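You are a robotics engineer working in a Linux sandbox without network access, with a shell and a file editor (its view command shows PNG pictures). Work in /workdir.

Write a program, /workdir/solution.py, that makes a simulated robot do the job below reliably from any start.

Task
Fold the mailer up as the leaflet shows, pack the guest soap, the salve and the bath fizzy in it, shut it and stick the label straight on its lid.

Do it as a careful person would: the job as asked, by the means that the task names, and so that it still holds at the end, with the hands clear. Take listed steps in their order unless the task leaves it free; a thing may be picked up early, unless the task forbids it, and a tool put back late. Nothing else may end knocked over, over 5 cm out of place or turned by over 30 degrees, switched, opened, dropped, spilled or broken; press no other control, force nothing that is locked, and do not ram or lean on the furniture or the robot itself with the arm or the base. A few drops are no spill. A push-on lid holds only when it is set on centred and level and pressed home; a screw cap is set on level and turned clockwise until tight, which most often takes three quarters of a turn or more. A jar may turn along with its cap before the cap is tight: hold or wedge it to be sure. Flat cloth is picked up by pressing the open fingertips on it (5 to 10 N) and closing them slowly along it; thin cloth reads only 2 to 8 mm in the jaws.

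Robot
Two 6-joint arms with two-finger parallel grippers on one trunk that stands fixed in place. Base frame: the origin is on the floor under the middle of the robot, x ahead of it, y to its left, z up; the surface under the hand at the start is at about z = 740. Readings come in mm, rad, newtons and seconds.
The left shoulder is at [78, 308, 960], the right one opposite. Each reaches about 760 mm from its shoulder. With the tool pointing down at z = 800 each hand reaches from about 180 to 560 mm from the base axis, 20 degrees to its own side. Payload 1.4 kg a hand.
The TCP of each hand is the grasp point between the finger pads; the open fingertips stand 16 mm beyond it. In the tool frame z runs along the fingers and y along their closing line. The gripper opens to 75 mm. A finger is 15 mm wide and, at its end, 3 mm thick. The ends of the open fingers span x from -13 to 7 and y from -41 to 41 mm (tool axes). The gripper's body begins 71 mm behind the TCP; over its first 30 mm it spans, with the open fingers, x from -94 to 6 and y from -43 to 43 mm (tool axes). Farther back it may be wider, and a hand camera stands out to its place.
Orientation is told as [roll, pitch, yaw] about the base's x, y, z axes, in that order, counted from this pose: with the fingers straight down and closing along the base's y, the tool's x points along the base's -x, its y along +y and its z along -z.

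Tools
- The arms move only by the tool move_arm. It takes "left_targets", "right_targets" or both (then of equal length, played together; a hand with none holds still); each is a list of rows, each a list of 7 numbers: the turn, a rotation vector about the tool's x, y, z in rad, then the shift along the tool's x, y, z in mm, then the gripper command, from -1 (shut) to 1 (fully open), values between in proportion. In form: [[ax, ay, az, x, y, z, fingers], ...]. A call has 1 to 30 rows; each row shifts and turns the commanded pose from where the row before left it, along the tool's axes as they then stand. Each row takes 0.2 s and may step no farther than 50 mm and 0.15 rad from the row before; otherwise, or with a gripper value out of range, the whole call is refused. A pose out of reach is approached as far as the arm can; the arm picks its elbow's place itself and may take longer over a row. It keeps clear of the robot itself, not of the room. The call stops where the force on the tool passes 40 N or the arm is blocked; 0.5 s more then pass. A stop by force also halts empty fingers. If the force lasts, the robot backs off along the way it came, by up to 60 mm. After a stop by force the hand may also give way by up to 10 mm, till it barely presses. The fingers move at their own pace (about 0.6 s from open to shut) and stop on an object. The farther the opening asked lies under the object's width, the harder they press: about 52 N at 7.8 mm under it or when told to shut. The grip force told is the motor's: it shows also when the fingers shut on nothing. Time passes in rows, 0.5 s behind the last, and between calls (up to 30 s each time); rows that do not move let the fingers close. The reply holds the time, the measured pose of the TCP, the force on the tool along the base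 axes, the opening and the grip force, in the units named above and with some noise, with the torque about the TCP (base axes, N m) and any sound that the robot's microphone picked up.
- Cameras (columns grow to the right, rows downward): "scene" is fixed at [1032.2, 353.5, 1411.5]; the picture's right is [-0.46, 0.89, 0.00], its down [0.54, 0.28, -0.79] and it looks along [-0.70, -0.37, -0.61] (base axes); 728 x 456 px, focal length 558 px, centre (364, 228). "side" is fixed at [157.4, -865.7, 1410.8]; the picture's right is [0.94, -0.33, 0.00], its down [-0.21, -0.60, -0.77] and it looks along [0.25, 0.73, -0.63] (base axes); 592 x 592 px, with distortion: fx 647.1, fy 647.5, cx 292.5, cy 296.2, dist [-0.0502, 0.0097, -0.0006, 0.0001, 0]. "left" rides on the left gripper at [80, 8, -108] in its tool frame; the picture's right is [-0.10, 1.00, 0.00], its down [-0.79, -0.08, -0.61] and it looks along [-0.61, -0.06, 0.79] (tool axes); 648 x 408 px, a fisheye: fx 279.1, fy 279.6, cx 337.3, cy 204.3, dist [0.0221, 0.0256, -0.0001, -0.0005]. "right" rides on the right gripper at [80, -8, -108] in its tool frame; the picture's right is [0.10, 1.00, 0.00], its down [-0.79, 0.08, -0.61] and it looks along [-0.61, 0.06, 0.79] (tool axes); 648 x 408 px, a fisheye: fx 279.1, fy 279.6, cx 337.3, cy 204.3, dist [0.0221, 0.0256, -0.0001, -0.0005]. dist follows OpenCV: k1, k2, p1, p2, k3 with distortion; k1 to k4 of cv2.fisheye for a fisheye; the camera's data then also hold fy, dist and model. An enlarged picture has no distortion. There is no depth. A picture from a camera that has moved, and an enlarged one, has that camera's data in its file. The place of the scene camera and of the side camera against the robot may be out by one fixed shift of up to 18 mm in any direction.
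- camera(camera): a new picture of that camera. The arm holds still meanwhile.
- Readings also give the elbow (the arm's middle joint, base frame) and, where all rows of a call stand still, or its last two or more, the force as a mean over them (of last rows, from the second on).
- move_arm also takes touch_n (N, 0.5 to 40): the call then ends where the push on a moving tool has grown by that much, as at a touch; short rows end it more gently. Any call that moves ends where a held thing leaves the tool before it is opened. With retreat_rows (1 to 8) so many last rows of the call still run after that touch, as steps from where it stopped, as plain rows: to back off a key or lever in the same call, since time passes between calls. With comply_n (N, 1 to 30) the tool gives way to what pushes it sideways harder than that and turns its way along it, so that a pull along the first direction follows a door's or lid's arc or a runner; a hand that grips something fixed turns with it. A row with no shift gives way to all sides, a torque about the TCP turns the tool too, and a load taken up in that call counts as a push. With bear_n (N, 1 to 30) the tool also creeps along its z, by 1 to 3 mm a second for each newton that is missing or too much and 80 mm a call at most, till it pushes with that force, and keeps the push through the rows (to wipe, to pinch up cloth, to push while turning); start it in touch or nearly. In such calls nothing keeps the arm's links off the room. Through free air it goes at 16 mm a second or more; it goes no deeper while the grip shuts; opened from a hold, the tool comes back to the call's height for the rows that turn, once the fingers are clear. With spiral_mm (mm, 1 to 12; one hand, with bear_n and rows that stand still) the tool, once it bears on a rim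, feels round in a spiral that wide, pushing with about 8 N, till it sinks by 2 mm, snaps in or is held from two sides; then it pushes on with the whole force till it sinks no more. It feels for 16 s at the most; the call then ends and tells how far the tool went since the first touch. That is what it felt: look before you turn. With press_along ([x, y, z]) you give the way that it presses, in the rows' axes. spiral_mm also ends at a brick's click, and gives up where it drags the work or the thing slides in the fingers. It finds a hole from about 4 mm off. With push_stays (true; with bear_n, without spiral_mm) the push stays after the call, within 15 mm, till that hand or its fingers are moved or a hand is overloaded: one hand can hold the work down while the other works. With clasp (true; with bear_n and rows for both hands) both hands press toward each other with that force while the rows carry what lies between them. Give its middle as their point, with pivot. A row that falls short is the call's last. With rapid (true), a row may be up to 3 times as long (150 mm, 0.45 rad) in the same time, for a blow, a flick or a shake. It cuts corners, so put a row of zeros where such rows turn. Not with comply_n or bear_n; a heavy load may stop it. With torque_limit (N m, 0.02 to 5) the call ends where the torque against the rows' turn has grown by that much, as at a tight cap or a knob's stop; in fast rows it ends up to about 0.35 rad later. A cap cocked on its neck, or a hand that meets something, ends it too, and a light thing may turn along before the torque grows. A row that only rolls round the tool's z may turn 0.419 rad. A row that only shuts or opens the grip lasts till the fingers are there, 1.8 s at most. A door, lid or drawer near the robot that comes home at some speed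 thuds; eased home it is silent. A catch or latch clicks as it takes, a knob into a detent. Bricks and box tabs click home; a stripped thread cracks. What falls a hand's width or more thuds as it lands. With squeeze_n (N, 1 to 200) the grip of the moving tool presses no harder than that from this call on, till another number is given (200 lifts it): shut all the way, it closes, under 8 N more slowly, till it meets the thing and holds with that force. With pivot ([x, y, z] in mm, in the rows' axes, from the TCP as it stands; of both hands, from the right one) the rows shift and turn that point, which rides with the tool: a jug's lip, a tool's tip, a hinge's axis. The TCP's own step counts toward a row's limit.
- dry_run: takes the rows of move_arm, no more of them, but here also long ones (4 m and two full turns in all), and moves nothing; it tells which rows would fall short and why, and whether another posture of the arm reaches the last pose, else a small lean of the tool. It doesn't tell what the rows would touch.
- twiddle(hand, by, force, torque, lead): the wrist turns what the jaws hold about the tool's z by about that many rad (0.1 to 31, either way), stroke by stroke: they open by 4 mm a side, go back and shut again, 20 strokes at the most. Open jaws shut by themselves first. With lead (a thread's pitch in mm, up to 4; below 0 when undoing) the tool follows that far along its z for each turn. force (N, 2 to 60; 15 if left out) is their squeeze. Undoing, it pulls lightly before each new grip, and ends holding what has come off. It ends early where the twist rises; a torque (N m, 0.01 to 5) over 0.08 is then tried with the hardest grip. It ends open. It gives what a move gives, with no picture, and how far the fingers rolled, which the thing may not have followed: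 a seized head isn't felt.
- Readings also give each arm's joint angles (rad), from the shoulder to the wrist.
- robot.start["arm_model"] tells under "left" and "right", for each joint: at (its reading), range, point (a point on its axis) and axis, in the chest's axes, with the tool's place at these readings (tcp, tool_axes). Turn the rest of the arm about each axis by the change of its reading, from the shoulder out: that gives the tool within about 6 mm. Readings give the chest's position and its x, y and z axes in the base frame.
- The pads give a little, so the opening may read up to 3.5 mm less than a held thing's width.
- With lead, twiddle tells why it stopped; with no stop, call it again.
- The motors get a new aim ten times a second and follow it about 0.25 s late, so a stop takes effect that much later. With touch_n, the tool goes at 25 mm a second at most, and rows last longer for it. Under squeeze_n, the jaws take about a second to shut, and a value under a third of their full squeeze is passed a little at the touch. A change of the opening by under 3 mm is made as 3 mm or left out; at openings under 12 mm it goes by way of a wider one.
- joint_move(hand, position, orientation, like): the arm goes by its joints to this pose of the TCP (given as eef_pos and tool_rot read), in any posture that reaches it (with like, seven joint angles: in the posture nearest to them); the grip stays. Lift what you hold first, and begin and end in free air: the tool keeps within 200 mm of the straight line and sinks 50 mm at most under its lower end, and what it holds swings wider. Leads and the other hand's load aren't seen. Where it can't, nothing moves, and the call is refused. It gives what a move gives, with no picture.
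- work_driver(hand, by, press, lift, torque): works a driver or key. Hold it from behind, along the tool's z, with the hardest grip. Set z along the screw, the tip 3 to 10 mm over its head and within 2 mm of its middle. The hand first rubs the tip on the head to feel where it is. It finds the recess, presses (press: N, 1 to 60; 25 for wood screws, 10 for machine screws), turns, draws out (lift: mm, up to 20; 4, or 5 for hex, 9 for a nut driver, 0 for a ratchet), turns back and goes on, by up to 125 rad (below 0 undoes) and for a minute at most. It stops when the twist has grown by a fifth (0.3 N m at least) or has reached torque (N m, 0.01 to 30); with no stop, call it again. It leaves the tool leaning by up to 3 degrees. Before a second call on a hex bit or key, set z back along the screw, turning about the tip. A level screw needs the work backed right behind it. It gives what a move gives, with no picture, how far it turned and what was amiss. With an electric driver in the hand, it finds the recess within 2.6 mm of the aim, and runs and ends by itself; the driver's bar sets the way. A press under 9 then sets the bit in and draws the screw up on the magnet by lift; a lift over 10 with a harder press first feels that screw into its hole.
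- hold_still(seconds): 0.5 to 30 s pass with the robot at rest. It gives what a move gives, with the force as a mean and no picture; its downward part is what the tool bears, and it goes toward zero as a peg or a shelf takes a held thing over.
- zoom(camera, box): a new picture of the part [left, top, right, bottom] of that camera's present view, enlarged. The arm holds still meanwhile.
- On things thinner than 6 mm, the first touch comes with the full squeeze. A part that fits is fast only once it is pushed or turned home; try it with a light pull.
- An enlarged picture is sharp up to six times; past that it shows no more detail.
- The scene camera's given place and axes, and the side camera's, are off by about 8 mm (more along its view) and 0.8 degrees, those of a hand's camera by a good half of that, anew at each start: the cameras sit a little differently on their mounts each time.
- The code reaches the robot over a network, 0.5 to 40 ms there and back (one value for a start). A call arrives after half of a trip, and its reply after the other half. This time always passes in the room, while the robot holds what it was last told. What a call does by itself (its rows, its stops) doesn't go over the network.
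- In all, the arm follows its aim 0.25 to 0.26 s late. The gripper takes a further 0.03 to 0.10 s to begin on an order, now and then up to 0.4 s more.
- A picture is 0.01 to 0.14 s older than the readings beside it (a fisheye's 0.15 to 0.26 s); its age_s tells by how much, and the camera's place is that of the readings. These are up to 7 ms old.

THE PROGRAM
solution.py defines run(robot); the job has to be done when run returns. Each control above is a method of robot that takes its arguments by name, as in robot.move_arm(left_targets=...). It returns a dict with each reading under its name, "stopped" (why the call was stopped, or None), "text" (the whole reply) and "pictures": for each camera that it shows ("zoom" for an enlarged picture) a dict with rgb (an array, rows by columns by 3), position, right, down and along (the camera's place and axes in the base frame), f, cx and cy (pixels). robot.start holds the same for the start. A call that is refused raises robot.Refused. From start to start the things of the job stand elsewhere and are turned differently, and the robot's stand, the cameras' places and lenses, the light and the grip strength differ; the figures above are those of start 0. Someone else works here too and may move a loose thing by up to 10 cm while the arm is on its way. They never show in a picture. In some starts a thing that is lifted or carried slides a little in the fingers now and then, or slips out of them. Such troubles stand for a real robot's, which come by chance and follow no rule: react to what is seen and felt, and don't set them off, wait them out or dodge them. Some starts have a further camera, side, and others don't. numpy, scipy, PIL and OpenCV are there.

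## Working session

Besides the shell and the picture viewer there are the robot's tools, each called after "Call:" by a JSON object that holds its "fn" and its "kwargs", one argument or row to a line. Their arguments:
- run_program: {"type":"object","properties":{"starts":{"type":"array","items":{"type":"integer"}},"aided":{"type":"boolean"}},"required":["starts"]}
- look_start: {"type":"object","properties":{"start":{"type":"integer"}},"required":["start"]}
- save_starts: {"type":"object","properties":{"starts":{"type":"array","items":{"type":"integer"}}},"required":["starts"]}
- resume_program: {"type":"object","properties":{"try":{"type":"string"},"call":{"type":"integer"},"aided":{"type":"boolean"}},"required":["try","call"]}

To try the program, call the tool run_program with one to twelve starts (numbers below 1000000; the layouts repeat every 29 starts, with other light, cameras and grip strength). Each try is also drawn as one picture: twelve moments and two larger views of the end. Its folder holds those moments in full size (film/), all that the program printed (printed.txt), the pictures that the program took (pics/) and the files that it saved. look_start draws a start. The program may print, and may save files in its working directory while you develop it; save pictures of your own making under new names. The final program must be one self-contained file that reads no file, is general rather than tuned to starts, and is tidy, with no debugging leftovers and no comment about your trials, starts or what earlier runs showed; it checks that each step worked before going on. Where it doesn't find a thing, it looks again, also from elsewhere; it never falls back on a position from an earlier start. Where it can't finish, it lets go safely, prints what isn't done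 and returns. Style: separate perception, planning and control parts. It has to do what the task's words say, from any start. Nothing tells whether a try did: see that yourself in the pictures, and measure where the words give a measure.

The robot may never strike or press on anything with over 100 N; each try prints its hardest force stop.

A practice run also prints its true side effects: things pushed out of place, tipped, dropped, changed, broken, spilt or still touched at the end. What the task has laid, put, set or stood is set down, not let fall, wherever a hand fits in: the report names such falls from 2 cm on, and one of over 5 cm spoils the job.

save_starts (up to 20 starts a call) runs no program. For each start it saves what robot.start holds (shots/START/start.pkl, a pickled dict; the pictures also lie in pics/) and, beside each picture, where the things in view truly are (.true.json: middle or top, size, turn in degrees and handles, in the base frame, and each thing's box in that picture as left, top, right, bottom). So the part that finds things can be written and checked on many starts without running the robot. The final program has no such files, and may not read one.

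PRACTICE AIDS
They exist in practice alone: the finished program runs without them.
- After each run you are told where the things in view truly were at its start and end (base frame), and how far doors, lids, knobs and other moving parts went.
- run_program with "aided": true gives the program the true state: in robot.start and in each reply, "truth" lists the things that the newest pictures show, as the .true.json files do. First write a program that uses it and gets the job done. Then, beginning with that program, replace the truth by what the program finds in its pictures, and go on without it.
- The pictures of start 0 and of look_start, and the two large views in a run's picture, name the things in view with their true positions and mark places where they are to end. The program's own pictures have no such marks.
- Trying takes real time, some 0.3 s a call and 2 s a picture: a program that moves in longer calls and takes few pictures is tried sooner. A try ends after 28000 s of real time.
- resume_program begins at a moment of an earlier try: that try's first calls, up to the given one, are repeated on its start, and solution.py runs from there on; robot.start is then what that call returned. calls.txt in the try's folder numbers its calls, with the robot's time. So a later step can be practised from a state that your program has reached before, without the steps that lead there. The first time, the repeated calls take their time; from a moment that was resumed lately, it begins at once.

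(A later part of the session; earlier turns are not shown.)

```bash
cd /workdir && wc -l src/*.py && cat src/60_job.py
```

```text
   109 src/00_head.py
    74 src/10_mailer.py
   175 src/20_arm.py
   218 src/30_view.py
   132 src/32_things.py
   120 src/34_folded.py
    81 src/40_plan.py
   143 src/42_room.py
   379 src/45_folds.py
    54 src/46_goods.py
    76 src/47_pack.py
    69 src/48_places.py
   141 src/50_control.py
   177 src/55_worker.py
   543 src/60_job.py
  2491 total
# ======================================================================================
# The job
# ======================================================================================

class Job(Worker):
    """The steps of the job."""

    def __init__(self, robot):
        super().__init__(robot)
        self.goods = {}
        self.label = None

    def survey(self):
        """Find the flat blank, and calibrate the arms and the cameras on it."""
        rig = self.rig
        self.rest()
        for _ in attempts("the flat mailer can't be measured"):
            before = {camera: self.look(camera) for camera in rig.lenses}
            self.box, shots = find_blank(before.values()), []
            for hand in HANDS:
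                for goal in survey_poses(hand, self.box):
                    self.travel({hand: goal})
                    shots.append((hand, self.look(hand), rig.read(hand)))
                self.rest(hand)
            sightings = [(hand, read, locate_camera(view, self.box)) for hand, view, read in shots]
            sightings = [sighting for sighting in sightings if sighting[2] is not None]
            if len(sightings) > 0.7 * len(shots) and same_blank(before["scene"], self.look("scene")):
                break
        rays = {hand: fingertip_ray([view for name, view, _ in shots if name == hand], rig.models[hand].mount)
                for hand in HANDS}
        self.box = calibrate(rig.models, sightings, rays, self.box)
        for camera in rig.fixed:
            view = rig.look(camera, apply(self.box, 1.2 * mailer_points({})))
            seen = locate_camera(view, self.box)
            if seen is not None:
                rig.fixed[camera] = self.box @ seen @ inverse(view.pose)
        for hand, view, read in shots:
            view.pose = rig.models[hand].camera_on(rig.models[hand].true_pose(read))
        views = [view for _, view, _ in shots]
        self.room.set_leaflet(find_leaflet(views, self.box))
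        self.room.table_edge = find_table_edge(views + [*map(self.look, rig.fixed)], self.box)
        for hand, model in rig.models.items():
            self.room.misread[hand] = model.misread(grip((300, -100 * SIDE[hand], TABLE_Z + 40), 180, (-25, 0)))

    def search(self, hand, find, names):
        """The frames of these things, as a hand's camera sees them from above."""
        spots = [(x, -SIDE[hand] * y, TABLE_Z) for y in (300, 150) for x in (450, 300, 600)]
        found = find([self.look(camera) for camera in (hand, *self.rig.fixed)])
        for spot in spots:
            likely = [np.mean([frame[:3, 3] for frame in found.values()], 0)] if found else []
            for point in likely + [np.array(spot)]:
                self.travel({hand: viewing_pose(self.room, hand, point, self.obstacles(hand))})
                found = find([self.look(hand)])
                if all(name in found for name in names):
                    return found
        raise Failure("can't find the " + " and the ".join(name for name in names if name not in found))

    def locate_goods(self, names):
        def region(points):
            return self.room.within_bounds(points) & (np.linalg.norm((points - self.box[:3, 3])[..., :2], axis=-1) > 40)

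        self.goods = self.search("left", lambda views: find_goods(views, names, region), names)
        self.room.blocks |= {name: (self.goods[name], 0, GOODS[name]) for name in names}

    def explore(self):
        self.locate_goods(GOODS)
        self.label = self.search("right", find_label, ["label"])["label"]
        self.room.furnish(self.label, self.goods)

    def place_blank(self):
        """Drag the flat blank to where the arms can work on it."""
        goal = plan_place(self.room, self.box, "flat", "walls")
        wanted = min(22, room_for(self.room, "flat", goal).min())
        self.observe()
        for attempt in range(9):
            turn = abs(place_of(inverse(goal) @ self.box)[2])
            if room_for(self.room, "flat", self.box).min() > wanted - 1.5 * attempt and turn < 5 + attempt:
                break
            self.drag(plan_drag(self.room, self.box, step_towards(self.room, self.box, goal)))
            self.observe()
        require(room_for(self.room, "flat", self.box).min() > 0, "the flat mailer can't be brought within reach")
        self.rest()

    def take_flap(self, hold):
        """The flat flap is bent up by friction, till a finger fits under it."""
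        lift, lower = lift_flap()
        scoop = scoop_flap() + [holding_flap(*hold, 14), holding_flap(*hold)]
        for _ in attempts("the lid's flap doesn't come up", 5):
            with self.pinned("left", [(x, 172) for x in (30, 50, 70)], lift + scoop, against=(-1, 0)):
                self.do("right", brace_flap())
                self.go("right", lift, 30)
                self.rig.wait(3)
                self.go("right", lower + scoop)
            if self.holds("right", 4, 3):
                break
            self.let_go("right", FORK, 50, 0)

    def heave_back_wall(self):
        """The back wall is bent up by the lid's flap; returns the holds that let it rest and that lean it back."""
        goal = self.better_place("walls", "ears")
        flat, bent, slack, leant = plan_heave(self.room, "right", self.box, self.box if goal is None else goal)
        heave = swing_lid(flat, bent)
        self.take_flap(flat)
        with self.pinned("left", [(10, -20)], heave, {"back": bent[0]}):
            self.go("right", heave)
            self.rig.wait(SETTING_TIME)
            self.go("right", swing_lid(bent, slack, effort=0), 80)
        self.angles |= {"back": slack[0], "right flap": slack[1]}
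        self.rest("left")
        self.carry("right", goal, 0)
        return np.array([slack, leant])

    def catch_wall(self, slack, leant):
        """Leant back by its lid, the mailer lifts its front wall into the left hand; returns whether that holds it."""
        catch = catch_front_wall()
        self.approach("left", catch[0])
        self.go("right", [holding_flap(*leant).but((0, 0, 10))])
        self.angles |= {"pitch": 13, "roll": -2, "back": leant[0] + 13, "right flap": leant[1]}
        self.observe("left", "pitch", "roll", "back")
        self.angles |= {"pitch": 0, "roll": 0, "front": 25, "back": leant[0] + 15, "right flap": 24}
        self.go("left", catch[:3])
        self.go_both({"left": catch[3:] + [anchor_front_wall(62)], "right": [holding_flap(*slack).but((0, 6, 0))]})
        return self.holds("left", 5, 4)

    def set_walls(self):
        """Each hand in turn bends its wall past square, while the other one holds the mailer down."""
        start, bent, slack = plan_second_heave(self.room, "right", self.box)
        self.go("right", [self.last["right"].but(opening=14), holding_flap(*start, 14)] + 2 * [holding_flap(*start)])
        if not self.holds("right"):
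            return False
        self.go("right", swing_lid(start, bent))
        self.rig.wait(SETTING_TIME)
        self.go("right", swing_lid(bent, slack, effort=0), 80)
        self.rig.wait(5 * SETTING_TIME)
        self.go("right", leave_flap(slack), 80)
        self.go("left", [anchor_front_wall(104)])
        self.rig.wait(SETTING_TIME)
        self.go("left", [anchor_front_wall(62)])
        self.angles |= {"back": 58, "front": 56, "right flap": 6}
        return True

    def raise_walls(self):
        holds, place = self.heave_back_wall(), self.box
        for attempt in attempts("the front and back walls don't stay up"):
            if attempt:
                self.do("right", retake_flap(self.angles["back"], self.angles["right flap"], holds[0, 2]))
                require(self.holds("right"), "the lid's flap was missed")
                holds[:, 0] += self.angles["back"] - 15 - holds[1, 0]
                self.carry("right", place, 0)
            if not (self.catch_wall(*holds) and self.set_walls()):
                self.let_go("right", FORK, 40, 0)
            self.leave_front_wall()
            self.observe("left", "front", "back")
            if min(self.angles["front"], self.angles["back"]) > 42:
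                break

    def take_front_wall(self):
        wall = self.angles["front"]
        around = holding_front(max(wall, 68), opening=36)
        around = around.but(holding_front(wall).pose[:3, 3] - around.pose[:3, 3])
        self.do("left", [around.but((0, -4, 0), back=45), around.but((0, -4, 0)), around.but(opening=0.0)])
        require(self.holds("left"), "the front wall was missed")
        self.go("left", [holding_front(100).but((0, 0, 5))])
        self.carry("left", self.better_place("ears", "right side", "left side"), 0)
        self.go("left", [holding_front(90).but(force=2 * DOWN)])
        self.angles["front"] = 88

    def leave_front_wall(self):
        held = self.last["left"].but(force=np.zeros(3))
        self.go("left", [held] + [held.but((0, -4, 0), back, opening=44) for back in (0, 40)], 80)

    def fold_ears(self, hand, degrees):
        for wall in ("front", "back"):
            self.line_up(hand, fold_ear(wall, self.angles[wall], degrees)[0][0], "back")
            push, leave = fold_ear(wall, self.angles[wall], degrees)
            self.go(hand, push)
            self.rig.wait(SETTING_TIME)
            self.go(hand, leave, 80)
            self.angles[f"{hand} {wall} ear"] = sprung_back(degrees)

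    def press_ears(self):
        """The right hand bears down on both right ears, and so holds both walls up."""
        self.line_up("right", stand_back_wall(52)[0], "back")
        slack, more = self.angles["back"], 0.0
        for attempt in attempts("the back wall doesn't stand up straight", 4):
            stroke = stand_back_wall(slack, more)
            self.go("right", stroke[:2])
            self.go("right", stroke[2:], 30)
            self.angles["back"] = HELD_BACK_WALL
            self.observe(None, "back")
            if abs(HELD_BACK_WALL - self.angles["back"]) < 1.8 + 0.6 * attempt:
                break
            more += np.clip(0.8 * (HELD_BACK_WALL - self.angles["back"]), -4, 4)
            self.go("right", stroke[:0:-1])

    def fold_right_ears(self):
        self.take_front_wall()
        self.fold_ears("right", OVERFOLD)
        self.press_ears()
        self.leave_front_wall()

    def fold_left_ears(self):
        self.fold_ears("left", 132)
        self.do("left", take_ears())
        require(self.holds("left"), "the left ears were missed")
        self.withdraw("right", (0, 0, 5), (30, 0, 50))
        self.angles |= {"left front ear": 90, "left back ear": 90}

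    def raise_side(self, hand):
        """The holding hand tips the box, so that this hand can take the wing's end and bend the wing up."""
        holder, scoop = OTHER[hand], scoop_wing()
        self.check_walls(hand, scoop[0])
        level = self.last[holder]
        self.go(holder, placed(turn_about((98, 0, 0), (0, 1, 0), 9), [level]))
        self.go(hand, scoop[1:3])
        self.go_both({hand: scoop[3:], holder: [level]})
        require(self.holds(hand), f"the {hand} wing was missed")
        for attempt in attempts(f"the {hand} wing doesn't get past the lid's flap"):
            with contextlib.suppress(Blocked):
                self.go(hand, raise_wing(12 * attempt))
            if self.held_off(hand, RIGHTWARD) < 9:
                break
            self.go(hand, raise_wing(12 * attempt)[4::-1])
        self.rig.wait(SETTING_TIME)
        self.go(hand, leave_wing(), 80)
        self.angles |= {f"{hand} outer": 53, f"{hand} top": 6, f"{hand} inner": 8}

    def check_walls(self, hand, step):
        self.line_up(hand, step, "back")
        require(self.angles["back"] > 72 and self.rig.gap(OTHER[hand]) > 1, "the front and back walls aren't held up")
        self.angles["back"] = 87

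    def roll_side(self, hand, stroke):
        self.check_walls(hand, stroke[0])
        self.go(hand, stroke)
        for attempt in attempts(f"the {hand} inner wall doesn't roll in"):
            for step in squeeze_wing(4 * attempt):
                with contextlib.suppress(Blocked):
                    self.go(hand, [step], 20)
            if self.holds(hand, DOUBLE_WALL - 1.3 + attempt, 2 + attempt):
                break
        self.angles |= {f"{hand} {part}": 90 for part in ("outer", "top", "inner", "front ear", "back ear")}

    def seat_side(self, hand):
        """The fingers slide down the double wall, so that friction pushes its tabs into their slots."""
        with contextlib.suppress(Blocked):
            for squeeze, newtons in ((12, 0), (12, 10), (12, 20), (19, 28), (19, 36)):
                if not self.rig.clicked:
                    self.go(hand, [holding_side(newtons)], 20, squeeze_n=squeeze)

    def stays_up(self, hand):
        """Let go of a double wall, and see whether its tabs keep it up."""
        self.let_go(hand)
        self.approach(hand, pressing_side(0)[0])
        folded = dict(self.angles)
        self.angles |= {f"{hand} outer": 51, f"{hand} top": 45, f"{hand} inner": 64}
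        self.observe(None, f"{hand} outer")
        if self.angles[f"{hand} outer"] < 62:
            return False
        self.angles = folded
        return True

    def latch_side(self, hand):
        self.do(hand, pressing_side(0)[:2])
        with contextlib.suppress(Blocked):
            self.go(hand, pressing_side(33)[2:], 20)
            self.rig.wait(3)
        self.withdraw(hand, (0, 0, 5), (0, 0, 40))

    def fold_side(self, hand):
        """Bend a wing up and roll it in till its tabs click."""
        self.raise_side(hand)
        self.rig.clicked = False
        self.roll_side(hand, roll_wing())
        self.seat_side(hand)
        for attempt in attempts(f"the {hand} wall's tabs don't click home", 7):
            if self.rig.clicked:
                break
            if not self.stays_up(hand):
                self.roll_side(hand, roll_wing_again())
            elif attempt % 2:
                self.hold_side(hand)
            else:
                self.latch_side(hand)
                continue
            self.seat_side(hand)

    def hold_side(self, hand):
        self.do(hand, take_side())
        require(self.holds(hand, DOUBLE_WALL, 3), f"the box's {hand} side was missed")

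    def fold_right_side(self):
        self.carry("left", self.better_place("right side", "left side"))
        self.fold_side("right")
        self.let_go("right")
        self.hold_side("right")
        self.let_go("left")

    def fold_left_side(self):
        self.carry("right", self.better_place("left side", "packing"))
        self.fold_side("left")
        self.let_go("left")
        self.let_go("right", 30)
        self.rest()

    def move_box(self, *stages):
        goal = self.better_place(*stages)
        if goal is not None:
            self.hold_side("right")
            self.carry("right", goal)
            self.let_go("right", 30)
            self.rest("right")
            self.observe()

    def feel_floor(self, tip, floor):
        """The open left hand sinks till it bears on a floor; returns by how much it was higher than thought."""
        rig = self.rig
        rig.move({"left": [(pose((0, 0, up)) @ tip, 70) for up in (35, 4)]}, 60)
        for depth in range(0, 29, 4):
            before = rig.tip("left")[2, 3]
            rig.move({"left": [(pose((0, 0, -depth)) @ tip, 70)] * 2})
            if depth and before - rig.tip("left")[2, 3] < 1.8:
                break
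        return np.clip(floor - 1 - finger_edges(rig.tip("left"), 70)[:, 2].min(), -5, 18)

    def pick(self, name, pitches):
        """Take a good from where it lies; returns the pitch with which to set it down, or None."""
        rig, expected = self.rig, self.goods[name]
        tip, pitch = plan_pick(self.room, "left", name, self.goods, pitches, self.obstacles("left"))
        hold = inverse(expected) @ tip
        self.travel({"left": pose((0, 0, 55)) @ tip}, 70)
        view = self.look("left")
        seen = fit_thing([view], name, expected)
        if seen is None or separation(seen, expected)[0] > 20:
            return None
        error = (0, 0, self.feel_floor(seen @ hold, expected[2, 3]))
        rig.models["left"].correct(rig.read("left"), error)
        view.pose = pose(error) @ view.pose
        surer = fit_thing([view], name, seen)
        tip = (seen if surer is None else surer) @ hold
        rig.move({"left": [(tip, 70)] * 3}, 60)
        rig.move({"left": [(tip, 0.0)]}, squeeze_n=10)
        rig.move({"left": [(pose((0, 0, up)) @ tip, 0.0) for up in (0, 0, 85)]}, 80)
        return pitch if self.holds("left", GOOD_WIDTH, 5) else None

    def set_down(self, x, pitch):
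        """Carry the held good to its berth; returns whether it got there."""
        low = setting_down(x, pitch)
        self.travel({"left": self.path("left", [low.but((0, 0, 80))])[0][0]}, speed=120)
        self.observe("left")
        if not self.holds("left", GOOD_WIDTH, 5):
            return False
        self.go("left", [low.but((0, 0, up)) for up in (70, 0)])
        arrived = self.holds("left", GOOD_WIDTH, 5)
        self.go("left", [low.but((0, 0, up), opening=58) for up in (0, 0, 0, 85)], 70)
        return arrived

    def pack_good(self, name, x, pitches):
        for _ in attempts(f"the {name} isn't packed", 5):
            pitch = self.pick(name, reachable_pitches(self.room, "left", self.box, x, pitches))
            with self.room.loaded("left", [(0, 0, -4, 1.3 * GOODS[name][0])]):
                if pitch is not None and self.set_down(x, pitch):
                    break
            self.locate_goods(list(self.goods))
        del self.goods[name], self.room.blocks[name]

    def pack(self):
        self.move_box("packing", "lid")
        for name, (x, pitches) in zip(GOODS, BERTHS):
            self.pack_good(name, x, pitches)
        self.rest("left")

    def fold_flap(self, hand):
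        """The other hand clamps the lid while this one folds a flap; it ends pinching the flap."""
        self.do(OTHER[hand], clamp_tuck())
        require(self.holds(OTHER[hand]), "the tuck was missed")
        for attempt in attempts(f"the {hand} flap doesn't stay folded"):
            push, leave = fold_ear("lid", 89, 158 + 4 * attempt)
            self.do(hand, push)
            self.rig.wait(SETTING_TIME)
            self.go(hand, leave, 80)
            self.angles[f"{hand} flap"] = 95
            self.observe(hand, f"{hand} flap")
            if self.angles[f"{hand} flap"] > 89 - attempt:
                break
        self.pinch_flap(hand, 91)

    def pinch_flap(self, hand, angle):
        self.do(hand, with_lid(self.angles.get("lid", 0), square_flap(angle)))
        require(self.holds(hand), f"the {hand} flap was missed")
        self.angles[f"{hand} flap"] = angle

    def release_flap(self, hand):
        apart = self.last[hand].but(opening=20)
        self.go(hand, [apart, apart, apart.but(back=55)], 120)
        self.rest(hand)

    def fold_flaps(self):
        self.move_box("lid")
        self.fold_flap("right")
        self.go("left", [clamp_tuck()[index] for index in (1, 1, 0)], 100)
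        self.rest("left")
        self.release_flap("right")
        self.fold_flap("left")

    def fold_tuck(self):
        self.go("right", [self.last["right"].but(opening=14, force=np.zeros(3)), holding_tuck(0, 0, 35, opening=14)]
                + 2 * [holding_tuck(0, 0, 35)])
        require(self.holds("right"), "the tuck was missed")
        self.go("right", [holding_tuck(0, tuck, 35) for tuck in np.linspace(0, 80, 5)])
        self.rig.wait(3)
        slack = holding_tuck(0, 44, 35)
        self.go("right", [slack, slack.but(opening=36), slack.but(back=55, opening=36)])
        self.angles["tuck"] = 44

    def start_lid(self):
        """Roll the tuck in and start the flaps into the box; returns by how much they have to be reset for that."""
        roll, swing = with_lid(self.angles.get("lid", 0), roll_tuck()), lower_lid()[:3]
        self.do("right", roll)
        if self.held_off("right", -DOWN) > 8:
            self.go("right", roll[::-1])
            self.release_flap("left")
            return -3
        self.release_flap("left")
        self.go("right", swing)
        self.angles |= {"lid": 42, "tuck": 142}
        self.observe(None, "lid", "pitch")
        if self.angles.pop("pitch") < -6 or self.angles["lid"] < 30:
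            self.go("right", swing[::-1])
            self.let_go("right", 70, 60, 20)
            self.rest("right")
            return 3
        return 0

    def shut_lid(self):
        for _ in attempts("the flaps are in the lid's way"):
            reset = self.start_lid()
            if not reset:
                break
            self.angles |= {"lid": 0, "tuck": 75}
            self.observe(None, "lid", "tuck")
            self.pinch_flap("right", self.angles["right flap"] + reset)
            self.release_flap("right")
            self.pinch_flap("left", self.angles["left flap"] + reset)
        self.go("right", lower_lid()[3:])
        self.rig.wait(3)
        self.withdraw("right", (0, 0, 10), (0, 0, 110))
        self.angles |= {"lid": 90, "tuck": 115}

    def press_lid_home(self):
        self.observe(None, "lid")
        for _ in attempts("the lid doesn't stay shut"):
            require(self.angles["lid"] > 55, "the tuck has sprung out of the box")
            self.go("right", press_lid(self.angles["lid"]))
            self.rig.wait(3)
            self.withdraw("right", (0, 0, 10), (0, 0, 110))
            self.angles["lid"] = 90
            self.observe(None, "lid")
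            if self.angles["lid"] > 75:
                break
        self.rest("right")

    def face_label_hand(self):
        """Turn the shut box till the right hand can lay the label straight on it; returns the holds for that."""
        for _ in attempts("the lid is out of reach for the label", 5):
            space, *holds = plan_label(self.room, self.label, self.box)
            turned = {hand: plan_label(self.room, self.label, moved(self.box, 0, 10, 15 * SIDE[hand]))[0] for hand in HANDS}
            hand = max(turned, key=turned.get)
            if space > min(16, turned[hand] - 2):
                return holds
            self.do(hand, nudge())
            self.rest(hand)
            self.observe()

    def peel_label(self):
        """Take the label off its feeder by its free end; returns the hold with which to lay it."""
        for _ in attempts("the label's feeder doesn't stay in its place"):
            self.label = self.search("right", find_label, ["label"])["label"]
            self.room.set_feeder(self.label)
            take, lay = self.face_label_hand()
            self.approach("right", placed(inverse(self.box) @ self.label, take_label(take))[0])
            seen = sight_thing(self.look("right"), "label", self.label)
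            if seen is not None and separation(seen, self.label)[0] < 15:
                self.go("right", placed(inverse(self.box) @ seen, take_label(take)))
                return lay

    def fetch_label(self):
        """Bring the label over the lid and see how it hangs in the fingers; returns the stroke that lays it."""
        for _ in attempts("the label doesn't come off its feeder"):
            hold = self.peel_label()
            with self.room.loaded("right", label_balls(hold)):
                self.line_up("right", placed(LABEL_SPOT, lay_label(hold))[0])
            self.travel({"left": facing_pose(self.room, self.rig.tip("right") @ hanging_label(hold), self.obstacles("left"))})
            self.observe("left")
            hanging = self.rig.tip("right") @ hanging_label(hold)
            seen = fit_thing([self.look("left")], "loose label", hanging)
            if seen is not None:
                return placed(label_aim(inverse(seen) @ hanging), lay_label(hold))
            self.rest("left")

    def stick_label(self):
        stroke = self.fetch_label()
        self.go("right", stroke[:2])
        self.go("right", stroke[2:], 30)
        self.approach("left", dab(30)[0].but((0, 0, 30)))
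        self.go("left", dab(30)[:2])
        self.go("right", leave_label(stroke[-1]), 20)
        self.withdraw("right", (20, 0, 30))
        self.rest("right")
        self.go("left", dab(30)[2:] + dab(13) + dab(-9) + dab(-31))
        self.withdraw("left", (0, 0, 40))
        self.rest("left")

    def check_label(self):
        spot = apply(self.box, LABEL_SPOT[:3, 3])
        self.travel({"right": viewing_pose(self.room, "right", spot, self.obstacles("right"), 170)})
        self.observe("right")
        seen = fit_thing([self.look("right")], "loose label", self.box @ LABEL_SPOT)
        self.rest("right")
        require(seen is not None and (np.abs(place_of(inverse(self.box @ LABEL_SPOT) @ seen)) < (20, 10, 6)).all(),
                "the label isn't straight on the lid")


STEPS = {
    "fold the mailer up": (Job.survey, Job.explore, Job.place_blank, Job.raise_walls, Job.fold_right_ears,
                           Job.fold_left_ears, Job.fold_right_side, Job.fold_left_side),
    "pack the goods": (Job.pack,),
    "shut the lid": (Job.fold_flaps, Job.fold_tuck, Job.shut_lid, Job.press_lid_home),
    "stick the label on": (Job.stick_label, Job.check_label),
}


def run(robot):
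    job, undone = Job(robot), list(STEPS)
    try:
        for part, steps in STEPS.items():
            for step in steps:
                step(job)
            undone.remove(part)
        print("Done.")
    except (Failure, robot.Refused) as trouble:
        print(f"Stopped because {trouble}. Not done: {', '.join(undone)}.")
        job.stand_clear()
```

```bash
cd /workdir && cat src/55_worker.py
```

```text
def attempts(trouble, count=3):
    """The tries for a step; it has failed unless the loop over them is left early."""
    yield from range(count)
    raise Failure(trouble)


def require(condition, trouble):
    if not condition:
        raise Failure(trouble)


class Worker:
    """Plays strokes on the mailer, and keeps track of where it lies and how far it is folded."""

    def __init__(self, robot):
        self.rig = Rig(robot)
        self.room = Room()
        self.box = on_table(0, 0, 0)
        self.angles = {}
        self.last = {}

    def look(self, camera):
        self.rig.wait()
        return self.rig.look(camera)

    def mailer_views(self):
        self.rig.wait()
        points = apply(self.box, 1.25 * mailer_points(self.angles))
        return {camera: self.rig.look(camera, None if camera in HANDS else points) for camera in self.rig.lenses}

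    def observe(self, hand=None, *creases):
        """Measure where the mailer lies, where this hand is beside it, and how these creases stand."""
        for attempt in attempts("the mailer doesn't look as it should", 4):
            fit = MailerFit(self.mailer_views(), self.box, self.angles, creases)
            fit.cover(wide=attempt > 0)
            fit.sharpen()
            box, angles = fit.state(fit.x)
            nearby = separation(box, self.box)[0] < 35
            self.rebase(box)
            if nearby and fit.fits():
                break
        self.angles |= {name: angles[name] for name in creases}
        if hand:
            self.rig.models[hand].correct(self.rig.read(hand), fit.hand_error(hand, self.rig.tip(hand)))

    def rebase(self, box):
        """The box is found to be here; what the hands were last told stays the same in the room."""
        change = inverse(box) @ self.box
        for hand, step in self.last.items():
            self.last[hand] = for_hand(hand, placed(change, for_hand(hand, [step])))[0]
        self.box = box

    def obstacles(self, hand):
        other = OTHER[hand]
        return np.vstack([self.room.in_the_way(other, self.rig.tip(other), self.rig.gap(other)),
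                          mailer_balls(self.box, self.angles)])

    def travel(self, goals, opening=0.0, speed=230, **options):
        """Take hands through free air to these poses; one that is held up sets out anew, with a wider berth."""
        for attempt in attempts("an arm's way is blocked"):
            routes = {hand: self.room.route(hand, self.rig.aim(hand), goal, max(opening, self.rig.gap(hand)),
                                            self.obstacles(hand), 1 + 2 * attempt) for hand, goal in goals.items()}
            paths = {hand: [(tip, self.rig.opening[hand] if 2 * index + 1 < len(route) else opening)
                            for index, tip in enumerate(route)] for hand, route in routes.items()}
            with contextlib.suppress(Blocked):
                return self.rig.move(paths, speed, **options)

    def rest(self, *hands):
        self.travel({hand: rest_pose(hand) for hand in hands or HANDS})

    def path(self, hand, stroke):
        return [(pushing(hand, self.box @ step.pose, self.box[:3, :3] @ step.force), step.opening)
                for step in for_hand(hand, stroke)]

    def here(self, hand):
        """The waypoint at which a hand has come to rest."""
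        step = Waypoint((0, 0, 0), 0, opening=self.rig.opening[hand])
        return for_hand(hand, [step.but(pose=inverse(self.box) @ self.rig.tip(hand))])[0]

    def go_both(self, strokes, speed=50, **options):
        self.last.update({hand: stroke[-1] for hand, stroke in strokes.items()})
        self.rig.move({hand: self.path(hand, stroke) for hand, stroke in strokes.items()}, speed, **options)

    def go(self, hand, stroke, speed=50, **options):
        self.go_both({hand: stroke}, speed, **options)

    def approach(self, hand, step):
        self.travel({hand: self.path(hand, [step])[0][0]}, step.opening, squeeze_n=200)

    def line_up(self, hand, step, *creases):
        """Travel to a waypoint and look at the mailer from there, till it is found where it was expected."""
        for _ in attempts("the mailer doesn't stay in its place"):
            self.approach(hand, step)
            expected = self.box
            self.observe(hand, *creases)
            if np.dot(separation(expected, self.box), (1, 150)) < 20:
                break

    def do(self, hand, stroke, speed=50, **options):
        self.line_up(hand, stroke[0])
        self.go(hand, stroke, speed, **options)

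    def held_off(self, hand, direction):
        """By how much (mm) something keeps a hand from its last waypoint, in this direction."""
        self.rig.wait()
        return (self.here(hand).pose - self.last[hand].pose)[:3, 3] @ direction

    def withdraw(self, hand, *shifts):
        self.go(hand, [self.last[hand].but(shift, force=np.zeros(3)) for shift in shifts], 120)

    def let_go(self, hand, opening=45, back=0, up=75):
        apart = self.here(hand).but((0, 0, 4), opening=opening)
        self.go(hand, [apart] * 3 + [apart.but((0, 0, up), back)], 100)

    def stand_clear(self):
        """Both hands open and rise, as far as they can."""
        for hand in HANDS:
            with contextlib.suppress(Failure, self.rig.robot.Refused):
                self.let_go(hand, 60)

    def holds(self, hand, thickness=CARD, tolerance=2.0):
        self.rig.wait()
        return abs(self.rig.gap(hand) - thickness) < tolerance

    @contextlib.contextmanager
    def pinned(self, hand, spots, stroke, *folds, against=(0, 0)):
        """This hand holds the mailer down, out of the way of the other's stroke and of these folds."""
        other = OTHER[hand]
        obstacles = np.vstack([mailer_balls(self.box, self.angles | fold) for fold in ({}, *folds)]
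                              + [self.room.in_the_way(other, self.box @ step.pose, step.opening)
                                 for step in for_hand(other, stroke)])
        pin = plan_pin(self.room, hand, self.box, spots, obstacles[obstacles[:, 2] > TABLE_Z + 5], against)
        self.approach(hand, pin[0])
        self.go(hand, pin, 80)
        yield
        self.withdraw(hand, (0, 0, 6), (0, 0, 70))

    def drag(self, strokes):
        """Both hands slide the mailer over the table, and make up for what their soft joints lag behind."""
        self.travel({hand: self.path(hand, stroke)[0][0] for hand, stroke in strokes.items()})
        self.go_both({hand: stroke[1:2] for hand, stroke in strokes.items()}, 100)
        ends = {hand: self.box @ for_hand(hand, stroke)[-3].pose for hand, stroke in strokes.items()}
        with contextlib.suppress(Blocked):
            self.go_both({hand: stroke[2:-2] for hand, stroke in strokes.items()}, 30)
            for _ in range(2):
                self.rig.wait()
                self.rig.move({hand: [(pose((*(end - self.rig.tip(hand))[:2, 3], 0)) @ self.rig.aim(hand), 0.0)]
                               for hand, end in ends.items()}, 30)
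        self.lift_off()

    def lift_off(self):
        """The hands stop pulling before they stop pressing, or they would flick the card away."""
        self.rig.wait()
        spots = {hand: self.here(hand) for hand in HANDS}
        self.go_both({hand: [spot.but(force=newtons * DOWN) for newtons in (8, 8, 5, 2, 0)] + [spot.but((0, 0, 6))]
                      for hand, spot in spots.items()}, 20)
        self.go_both({hand: [spot.but((0, 0, 80))] for hand, spot in spots.items()}, 120)

    def better_place(self, *stages):
        """Where the mailer has more room for the first of these stages; None if it does well where it is."""
        present = room_for(self.room, stages[0], self.box).min()
        if present < 20:
            goal = plan_place(self.room, self.box, *stages)
            if room_for(self.room, stages[0], goal).min() > present + 3:
                return goal
        return None

    def carry(self, hand, goal, lift=5):
        """The hand that holds the mailer takes it to this place, if one is given."""
        if goal is not None:
            held = self.last[hand]
            lifted = held.but((0, 0, lift), force=np.zeros(3))
            self.go(hand, [lifted])
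            self.box = goal
            self.go(hand, [lifted, held])
```

```bash
cd /workdir && sed -n 1,140p src/45_folds.py && cat src/40_plan.py
```

```text
# The strokes below are laid out in the box frame for the right hand; `for_hand` mirrors them.

class Waypoint:
    """Where a hand is to be, how far open, and with what force (N) it is to push there.

    With `finger`, the position is that of the inner face of the finger that lies in that direction.
    """

    def __init__(self, position, heading, lean=(0, 0), opening=0.0, force=(0, 0, 0), finger=None):
        self.pose = grip(position, heading, lean)
        if finger is not None:
            self.pose = self.pose @ pose((0, -np.sign(self.pose[:3, 1] @ finger) * opening / 2, 0))
        self.opening = opening
        self.force = np.array(force, float)

    def but(self, shift=(0, 0, 0), back=0.0, **changes):
        """A copy that is shifted, drawn back along the fingers, or otherwise changed."""
        result = copy.copy(self)
        vars(result).update(changes)
        result.pose = pose(shift) @ result.pose @ pose((0, 0, -back))
        return result

    def against(self, direction, newtons=0.0):
        """A copy whose fingertips' foremost corner in that direction, not their middle, is there."""
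        reach = np.abs(np.asarray(direction) @ self.pose[:3, :2]) @ (TIP_WIDTH / 2, TIP_THICKNESS)
        return self.but(-reach * np.asarray(direction), force=newtons * np.asarray(direction))


def for_hand(hand, stroke):
    if hand == "right":
        return stroke
    flip = np.diag([-1.0, 1.0, 1.0, 1.0])
    return [step.but(pose=flip @ step.pose @ MIRROR, force=flip[:3, :3] @ step.force) for step in stroke]


def placed(frame, stroke):
    return [step.but(pose=frame @ step.pose) for step in stroke]


def pushing_panel(name, spot, angles, heading, lean, newtons=0.0):
    """Shut fingertips on the outer face of a panel, at a spot given as in the flat blank."""
    frame = panel_frames(angles)[name]
    return Waypoint(apply(frame, (*spot, 0)), heading, lean).against(frame[:3, 2], newtons)


def pin_down(spot, heading, lean, against=(0, 0)):
    """A fingertip comes down on the flat card and keeps it from sliding."""
    touch = Waypoint((*spot, CARD), heading, lean).against(DOWN)
    stroke = [touch.but((0, 0, 70)), touch.but((0, 0, 6)), touch.but(force=15 * DOWN)]
    return stroke + any(against) * [touch.but(force=20 * DOWN + 6 * np.array([*against, 0]))]


def plan_pin(room, hand, box, spots, obstacles, against=(0, 0)):
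    """The most upright pin, on the earliest of these spots, that leaves the arm enough room."""
    def merit(choice):
        rank, heading, *lean = choice
        above, low = (box @ step.pose for step in for_hand(hand, pin_down(spots[rank], heading, lean)[:2]))
        angles = joint_angles(hand, low)
        space = min(room.margin(hand, above), room.margin(hand, low), gap_between(arm_balls(hand, angles), obstacles),
                    gap_between(arm_balls(hand, angles, 0.0, 30), obstacles) + 8)
        return min(space, 22) - 0.1 * np.hypot(*lean) - 0.01 * abs(heading) - 2 * rank

    rank, heading, *lean = max(itertools.product(range(len(spots)), range(-90, 31, 15), range(0, 49, 8),
                                                        range(-32, 9, 8)), key=merit)
    return pin_down(spots[rank], heading, lean, against)


def drag(hand, motion, spot, heading, *lean):
    """A fingertip presses on the mailer and takes part in this motion of it over the table."""
    touch = Waypoint(spot, heading, lean).against(DOWN)
    way = place_of(motion) * (SIDE[hand], 1, SIDE[hand]) * DRAG_EXCESS
    poses = [moved(np.eye(4), *share * way) @ touch.pose for share in np.linspace(0, 1, 5)]
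    pull = 12 * (DOWN + 0.5 * unit(poses[-1][:3, 3] - poses[0][:3, 3]))
    end = touch.but(pose=poses[-1])
    return ([touch.but((0, 0, 70)), touch.but((0, 0, 6)), touch.but(force=12 * DOWN)]
            + [touch.but(pose=p, force=pull) for p in poses] + [end.but((0, 0, 6)), end.but((0, 0, 80))])


def plan_drag(room, box, goal):
    """For each hand, its stroke in a drag by both; the farther apart they press, the better the blank turns."""
    def options(hand, spot):
        for heading, *lean in itertools.product(range(-120, 1, 30), (-12, 0, 12, 25), (-25, -10, 8, 24)):
            stroke = drag(hand, inverse(box) @ goal, (*spot, CARD), heading, *lean)
            tips = [box @ step.pose for step in for_hand(hand, stroke[:2] + stroke[-2:])]
            space = min(25, *(min(room.margin(hand, tip, 0.0), tip[0, 3] - room.table_edge) for tip in tips))
            yield (space - np.hypot(*lean) / 10 + spot[0] / 12, stroke,
                   [room.in_the_way(hand, tip, 0.0) for tip in tips[1:3]])

    def best(hand):
        return [option for spot in ((195, 0), (140, 0), (120, 85), (72, 20), (72, 170))
                for option in sorted(options(hand, spot), key=lambda option: -option[0])[:8]]

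    left, right = max(itertools.product(*map(best, HANDS)),
                      key=lambda pair: pair[0][0] + pair[1][0] + min(20, *map(gap_between, pair[0][2], pair[1][2])))
    return {"left": left[1], "right": right[1]}


def bracing_flap(angle, thrust=THRUST, press=0.0):
    """One finger presses against the flap's cut edge, so that friction takes the flap along."""
    along = cosd(angle) * RIGHTWARD - sind(angle) * DOWN
    return Waypoint((87, 172, 0.5) + 48 * along, -90, (11, 0), FORK, press * DOWN - thrust * along, finger=RIGHTWARD)


def brace_flap():
    """The fingertip, firmly on the table, slides up to the flat flap."""
    beside = bracing_flap(0, 0).but((4, 0, 0))
    return [beside.but((0, 0, 60)), beside.but((0, 0, 5)), *3 * [beside.but(force=13 * DOWN)],
            *(bracing_flap(0, thrust, 13) for thrust in (3, 6, 9, THRUST))]


def lift_flap():
    """The strokes that bend the braced flap up, and that let it back."""
    return ([bracing_flap(0, THRUST, press) for press in range(12, 0, -1)] + [*map(bracing_flap, range(0, 46, 9))],
            [bracing_flap(34), bracing_flap(22), bracing_flap(18, 4), bracing_flap(18, -2)])


def scoop_flap():
    """One finger goes in under the bent-up flap."""
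    def fork(x, z, lean):
        return Waypoint((x, 175, z), -90, (lean, 0), FORK, finger=RIGHTWARD)

    return [fork(146, 20, 25), fork(143, 3, 35), fork(124, 3, 38), fork(112, 11, 40), fork(103, 16, 40)]


def holding_flap(wall, flap, slant, opening=0.0, newtons=0.0):
    """Fingers round a lid flap; at no slant they come from the side, at 90 degrees from the tuck."""
    spot = np.array([107, 175, CARD / 2])
    frames = panel_frames({"back": wall, "right flap": flap})
    flat = Waypoint(spot, -90, (90, 0), opening, newtons * frames["back"][:3, 2])
    return flat.but(pose=frames["right flap"] @ turn_about(spot, (0, 0, 1), slant) @ flat.pose)


def swing_lid(start, end, opening=0.0, effort=1 / 36):
    """The hand on the flap goes from one (wall, flap, slant) to another."""
    return [holding_flap(*hold, opening, effort * hold[0]) for hold in np.linspace(start, end, 8)]


def best_hold(room, hand, box, holds):
    """The first of these holds on the flap that leaves the arm enough room, or else most; and that room."""
    return max(((min(16, room.margin(hand, box @ for_hand(hand, [holding_flap(*hold)])[0].pose)), hold)
# ======================================================================================
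# Planning
# ======================================================================================

OVERFOLD = 142.0    # card that is held this far over springs back to nearly square
HELD_BACK_WALL = 86.5   # any lower and its ears are too high for the side walls, higher and its flaps are in their way
SETTING_TIME = 5.0  # s for which a crease is held bent
DRAG_EXCESS = 1.15  # fingertips creep on the card that they drag
THRUST = 12.0       # N against a cut edge, so that friction can lift it
ELBOW_ROOM = 25.0   # what an arm keeps free around it on its way
FORK = 40.0         # opening of a hand that has one finger under a panel and one over it


def sprung_back(degrees):
    """Where a crease comes to rest after it was held at this angle."""
    return 0.61 * degrees - 3.5


def grip(position, heading=-90.0, lean=(0.0, 0.0)):
    """A fingertip pose.

    With the fingers straight down, `heading` is the direction (degrees from X) in which the
    camera stands out; the hand is then leant over its tips by `lean` degrees towards X and Y.
    """
    upright = np.array([[cosd(heading), sind(heading), 0], [sind(heading), -cosd(heading), 0],
                        [0, 0, -1]]).T
    return pose(position, rotation(np.radians([-lean[1], lean[0], 0])) @ upright)


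def rest_pose(hand):
    return grip((290, -SIDE[hand] * 310, TABLE_Z + 220), 180)


def survey_poses(hand, blank):
    """Varied poses from which a hand's camera sees most of the flat blank."""
    side = SIDE[hand]
    x, y, _ = apply(blank, (0, 30, 0))
    frame = on_table(np.clip(x, 320, 420), y, -90)
    wishes = [(0, 30, 150, 0, (0, 0)), (60, 20, 105, 0, (40, 0)), (90, -10, 105, 60, (35, -10)),
              (0, -10, 115, 110, (10, 10)), (-40, 10, 105, 50, (-15, 0)), (0, 40, 110, 10, (0, -25)),
              (90, 30, 105, -50, (15, -10)), (60, 0, 110, -30, (20, 20)), (-30, 10, 105, 20, (30, 10))]
    poses = []
    for aside, ahead, up, turn, lean in wishes:
        for back in range(0, 200, 20):
            wish = frame @ grip((side * (aside + back), ahead - 0.6 * back, up), -90 + side * turn,
                                (side * lean[0], lean[1]))
            if joint_margin(hand, wish) > 0.2:
                poses.append(wish)
                break
    return poses


def facing_pose(room, frame, obstacles):
    """A pose from which the left hand's camera looks at the upper face of something in the other hand."""
    def option(bearing, elevation, distance):
        aside = np.array([cosd(bearing), sind(bearing)])
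        camera = frame[:3, 3] + distance * np.r_[cosd(elevation) * aside, sind(elevation)]
        tip = grip(camera, bearing, (79 - elevation) * aside) @ pose(-CAMERA_FROM_TIP)
        return min(room.space("left", tip, obstacles), 28) - bearing / 5 + elevation / 5 - distance / 20, tip

    return max(itertools.starmap(option, itertools.product(range(50, 121, 10), (45, 52, 60), (195, 215, 235))),
               key=lambda choice: choice[0])[1]


def viewing_pose(room, hand, point, obstacles, height=150):
    """A pose, about this far over the table, from which a hand's camera looks down on a point."""
    def merit(choice):
        back, turn, pitch = choice
        tip = tip_for(*choice)
        off_axis = np.degrees(np.arccos(unit(apply(inverse(tip), point) - CAMERA_FROM_TIP) @ (-0.3, 0, 0.95)))
        return 3 * min(room.space(hand, tip, obstacles), 25) - back / 10 - abs(turn) / 10 - max(off_axis - 8, 0)

    def tip_for(back, turn, pitch):
        heading = homeward + turn
        direction = np.array([cosd(heading), sind(heading)])
        return grip((*point[:2] + back * direction, TABLE_Z + height), heading, pitch * direction)

    homeward = np.degrees(np.arctan2(*(SHOULDER * (1, SIDE[hand], 1) - point)[1::-1]))
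    return tip_for(*max(itertools.product(range(-40, 241, 40), (0, -45, 45, -90, 90), range(-20, 31, 10)), key=merit))
```

```bash
cd /workdir && ./lg.sh 103 66 | cut -c1-260 | head -70; cat exp/e61.py
```

```text
    plan_place walls 269,-90,-83 (-54) -> 372,-55,-91 (25) 1.9s
    plan_heave ['0,50,4', '78,40,4', '44,25,4', '19,45,4']
#139 take_flap R(116,169,1) F(10,-4,10) g40.6 
#140 take_flap R(104,170,31) F(6,-7,1) g40.4 | rf=35 
#141 held L(-34,165,-1) F(-5,-1,18) g0.0 R(104,170,31) F(6,-2,1) g40.4 
#142 take_flap R(100,176,17) F(-1,-6,3) g2.1 | rf=50 | off 2,0,0
#147 heave_back_wall R(106,71,118) F(3,3,0) g2.1 | rf=41 back=70 lid=6 | off 3,-2,-1 z1 tilt1
#148 held L(-15,-25,0) F(0,-1,12) g0.0 R(105,71,118) F(2,2,0) g2.1 | off 3,-2,-1 z1 tilt1
#149 heave_back_wall R(106,137,89) F(-2,-4,2) g2.0 | rf=26 back=43 lid=0 
#152 carry R(105,137,89) F(-2,-3,1) g2.0 | off 1,-1,1
#153 carry R(104,134,90) F(-1,-5,1) g2.0 | back=41 | off 1,-3,0 z2 tilt1
#155 catch_wall R(98,163,66) F(0,-12,3) g2.1 | rf=51 lid=-2 tuck=9 back=33 | off 7,-4,4 z31 tilt13
#160   observe catch_wall left 363,-55,-85 moved 0,-9,6 pitch=11(13) roll=8 back=32(33) ERR -6.8,-4.3,1.9 trim -4,-1,-5
#161 catch_wall L(-69,-81,21) F(-4,-2,2) g43.9 | lid=-4 back=25 | off 5,4,-2 z18 tilt7
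#162 catch_wall L(-70,-79,35) F(3,1,1) g7.2 R(105,145,90) F(1,7,1) g2.0 | rf=23 front=38 lid=5 lo=2 tuck=1 back=41 | off -2,8,-1 z5 tilt2
    plan_second_heave ((56, 24, 42), (116, -7, 42), (84, -13, 42))
#164 set_walls R(105,123,104) F(-1,-10,0) g0.0 | front=40 lo=5 | off -13,20,7 z15 tilt7
#166 let_go R(132,172,128) F(1,7,0) g40.0 | off -13,20,7 z15 tilt7
#167 leave_front_wall L(-75,-99,71) F(3,1,-2) g43.6 | front=20 lo=0 | off -16,25,7
#172   observe raise_walls left 384,-35,-77 moved -18,24,7 front=20(20) back=33(33) ERR -2.3,-0.6,-0.1 trim 2,1,4
#179 raise_walls R(97,146,80) F(3,11,0) g2.1 | rf=55 back=32 | off -1,-3,1 z5 tilt5
#181 carry R(97,146,80) F(3,8,0) g2.1 | off -1,-3,1 z5 tilt5
#182 carry R(94,146,80) F(-1,5,0) g2.1 | lid=3 | off -7,-4,1 z3 tilt3
#184 catch_wall R(99,165,64) F(-1,-11,2) g2.1 | rf=51 lid=-1 tuck=7 | off 2,-3,4 z27 tilt14
#189   observe catch_wall left 364,-52,-85 moved -3,-8,6 pitch=12(13) roll=6 back=31(32) ERR -4.8,-4.0,1.4 trim -1,-1,-3
#190 catch_wall L(-70,-80,21) F(-2,-1,2) g43.3 | front=18 lid=-4 back=22 | off 4,3,-1 z12 tilt5
#191 catch_wall L(-67,-75,39) F(4,0,4) g4.9 R(104,146,89) F(-1,2,0) g2.1 | rf=26 front=51 lid=3 tuck=1 back=40 | off -4,7,1
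    plan_second_heave ((56, 24, 42), (116, -7, 42), (84, -13, 42))
#193 set_walls R(104,119,104) F(0,-10,0) g0.0 | front=54 lo=2 | off -13,17,8 z5 tilt3
#195 let_go R(129,161,128) F(3,12,1) g40.0 | off -14,18,8 z5 tilt2
#196 leave_front_wall L(-76,-99,71) F(3,1,-3) g43.8 | front=29 lo=1 | off -16,23,8
#201   observe raise_walls left 384,-32,-77 moved -19,22,8 front=29(29) back=33(33) ERR -2.4,-0.5,0.0 trim 1,1,3
#208 raise_walls R(99,146,78) F(0,-1,0) g2.1 | rf=56 lid=2 back=32 | off 4,-6,2 z3 tilt2
#210 carry R(99,146,78) F(1,2,0) g2.1 | off 4,-6,2 z3 tilt2
#211 carry R(96,145,79) F(0,6,-1) g2.0 | off 0,-8,2 z2 tilt2
#213 catch_wall R(100,164,63) F(-1,-12,2) g2.1 | rf=51 lid=-2 tuck=5 | off 7,-6,4 z29 tilt14
#218   observe catch_wall left 361,-56,-85 moved 1,-11,6 pitch=13(13) roll=6 back=30(32) ERR -6.2,-4.1,1.7 trim -2,-1,-5
   !![219] left hand out of reach, approached as far as the arm can: row 8 (row 8: the arm would meet the robot's body; short by 4.0 mm and 0.0 rad)
   !![221] left hand out of reach, approached as far as the arm can: row 3 (row 3: the arm would meet the robot's body; short by 4.0 mm and 0.0 rad)
#223 catch_wall L(-68,-80,22) F(-4,-2,2) g44.9 | front=26 lid=-5 back=23 | off 6,3,-2 z13 tilt4
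#224 catch_wall L(-67,-73,39) F(6,1,3) g3.1 R(104,143,89) F(3,6,0) g2.0 | rf=24 front=62 lid=6 tuck=1 back=35 | off 0,-2,1 z4 tilt2
    plan_second_heave ((56, 24, 42), (116, -7, 42), (84, -13, 42))
#226 set_walls R(104,119,103) F(1,5,1) g0.0 | lo=2 lid=0 | off -6,6,5 z8 tilt4
#228 let_go R(130,170,129) F(-2,-11,-1) g40.0 | off -6,7,5 z8 tilt4
#229 leave_front_wall L(-76,-97,71) F(2,1,-3) g43.9 | front=33 lo=1 | off -10,15,5
#234   observe raise_walls left 374,-43,-79 moved -12,14,6 front=33(33) back=32(32) ERR -2.3,-0.2,0.4 trim 2,1,4
FAILED raise_walls the front and back walls don't stay up
#234 at L(-73,-104,75) F(2,2,-2) g43.9 R(156,141,129) F(-1,-8,-1) g40.0 | off 2,0,0
def run(robot): steps(begin(robot),'fold_right_ears')
```

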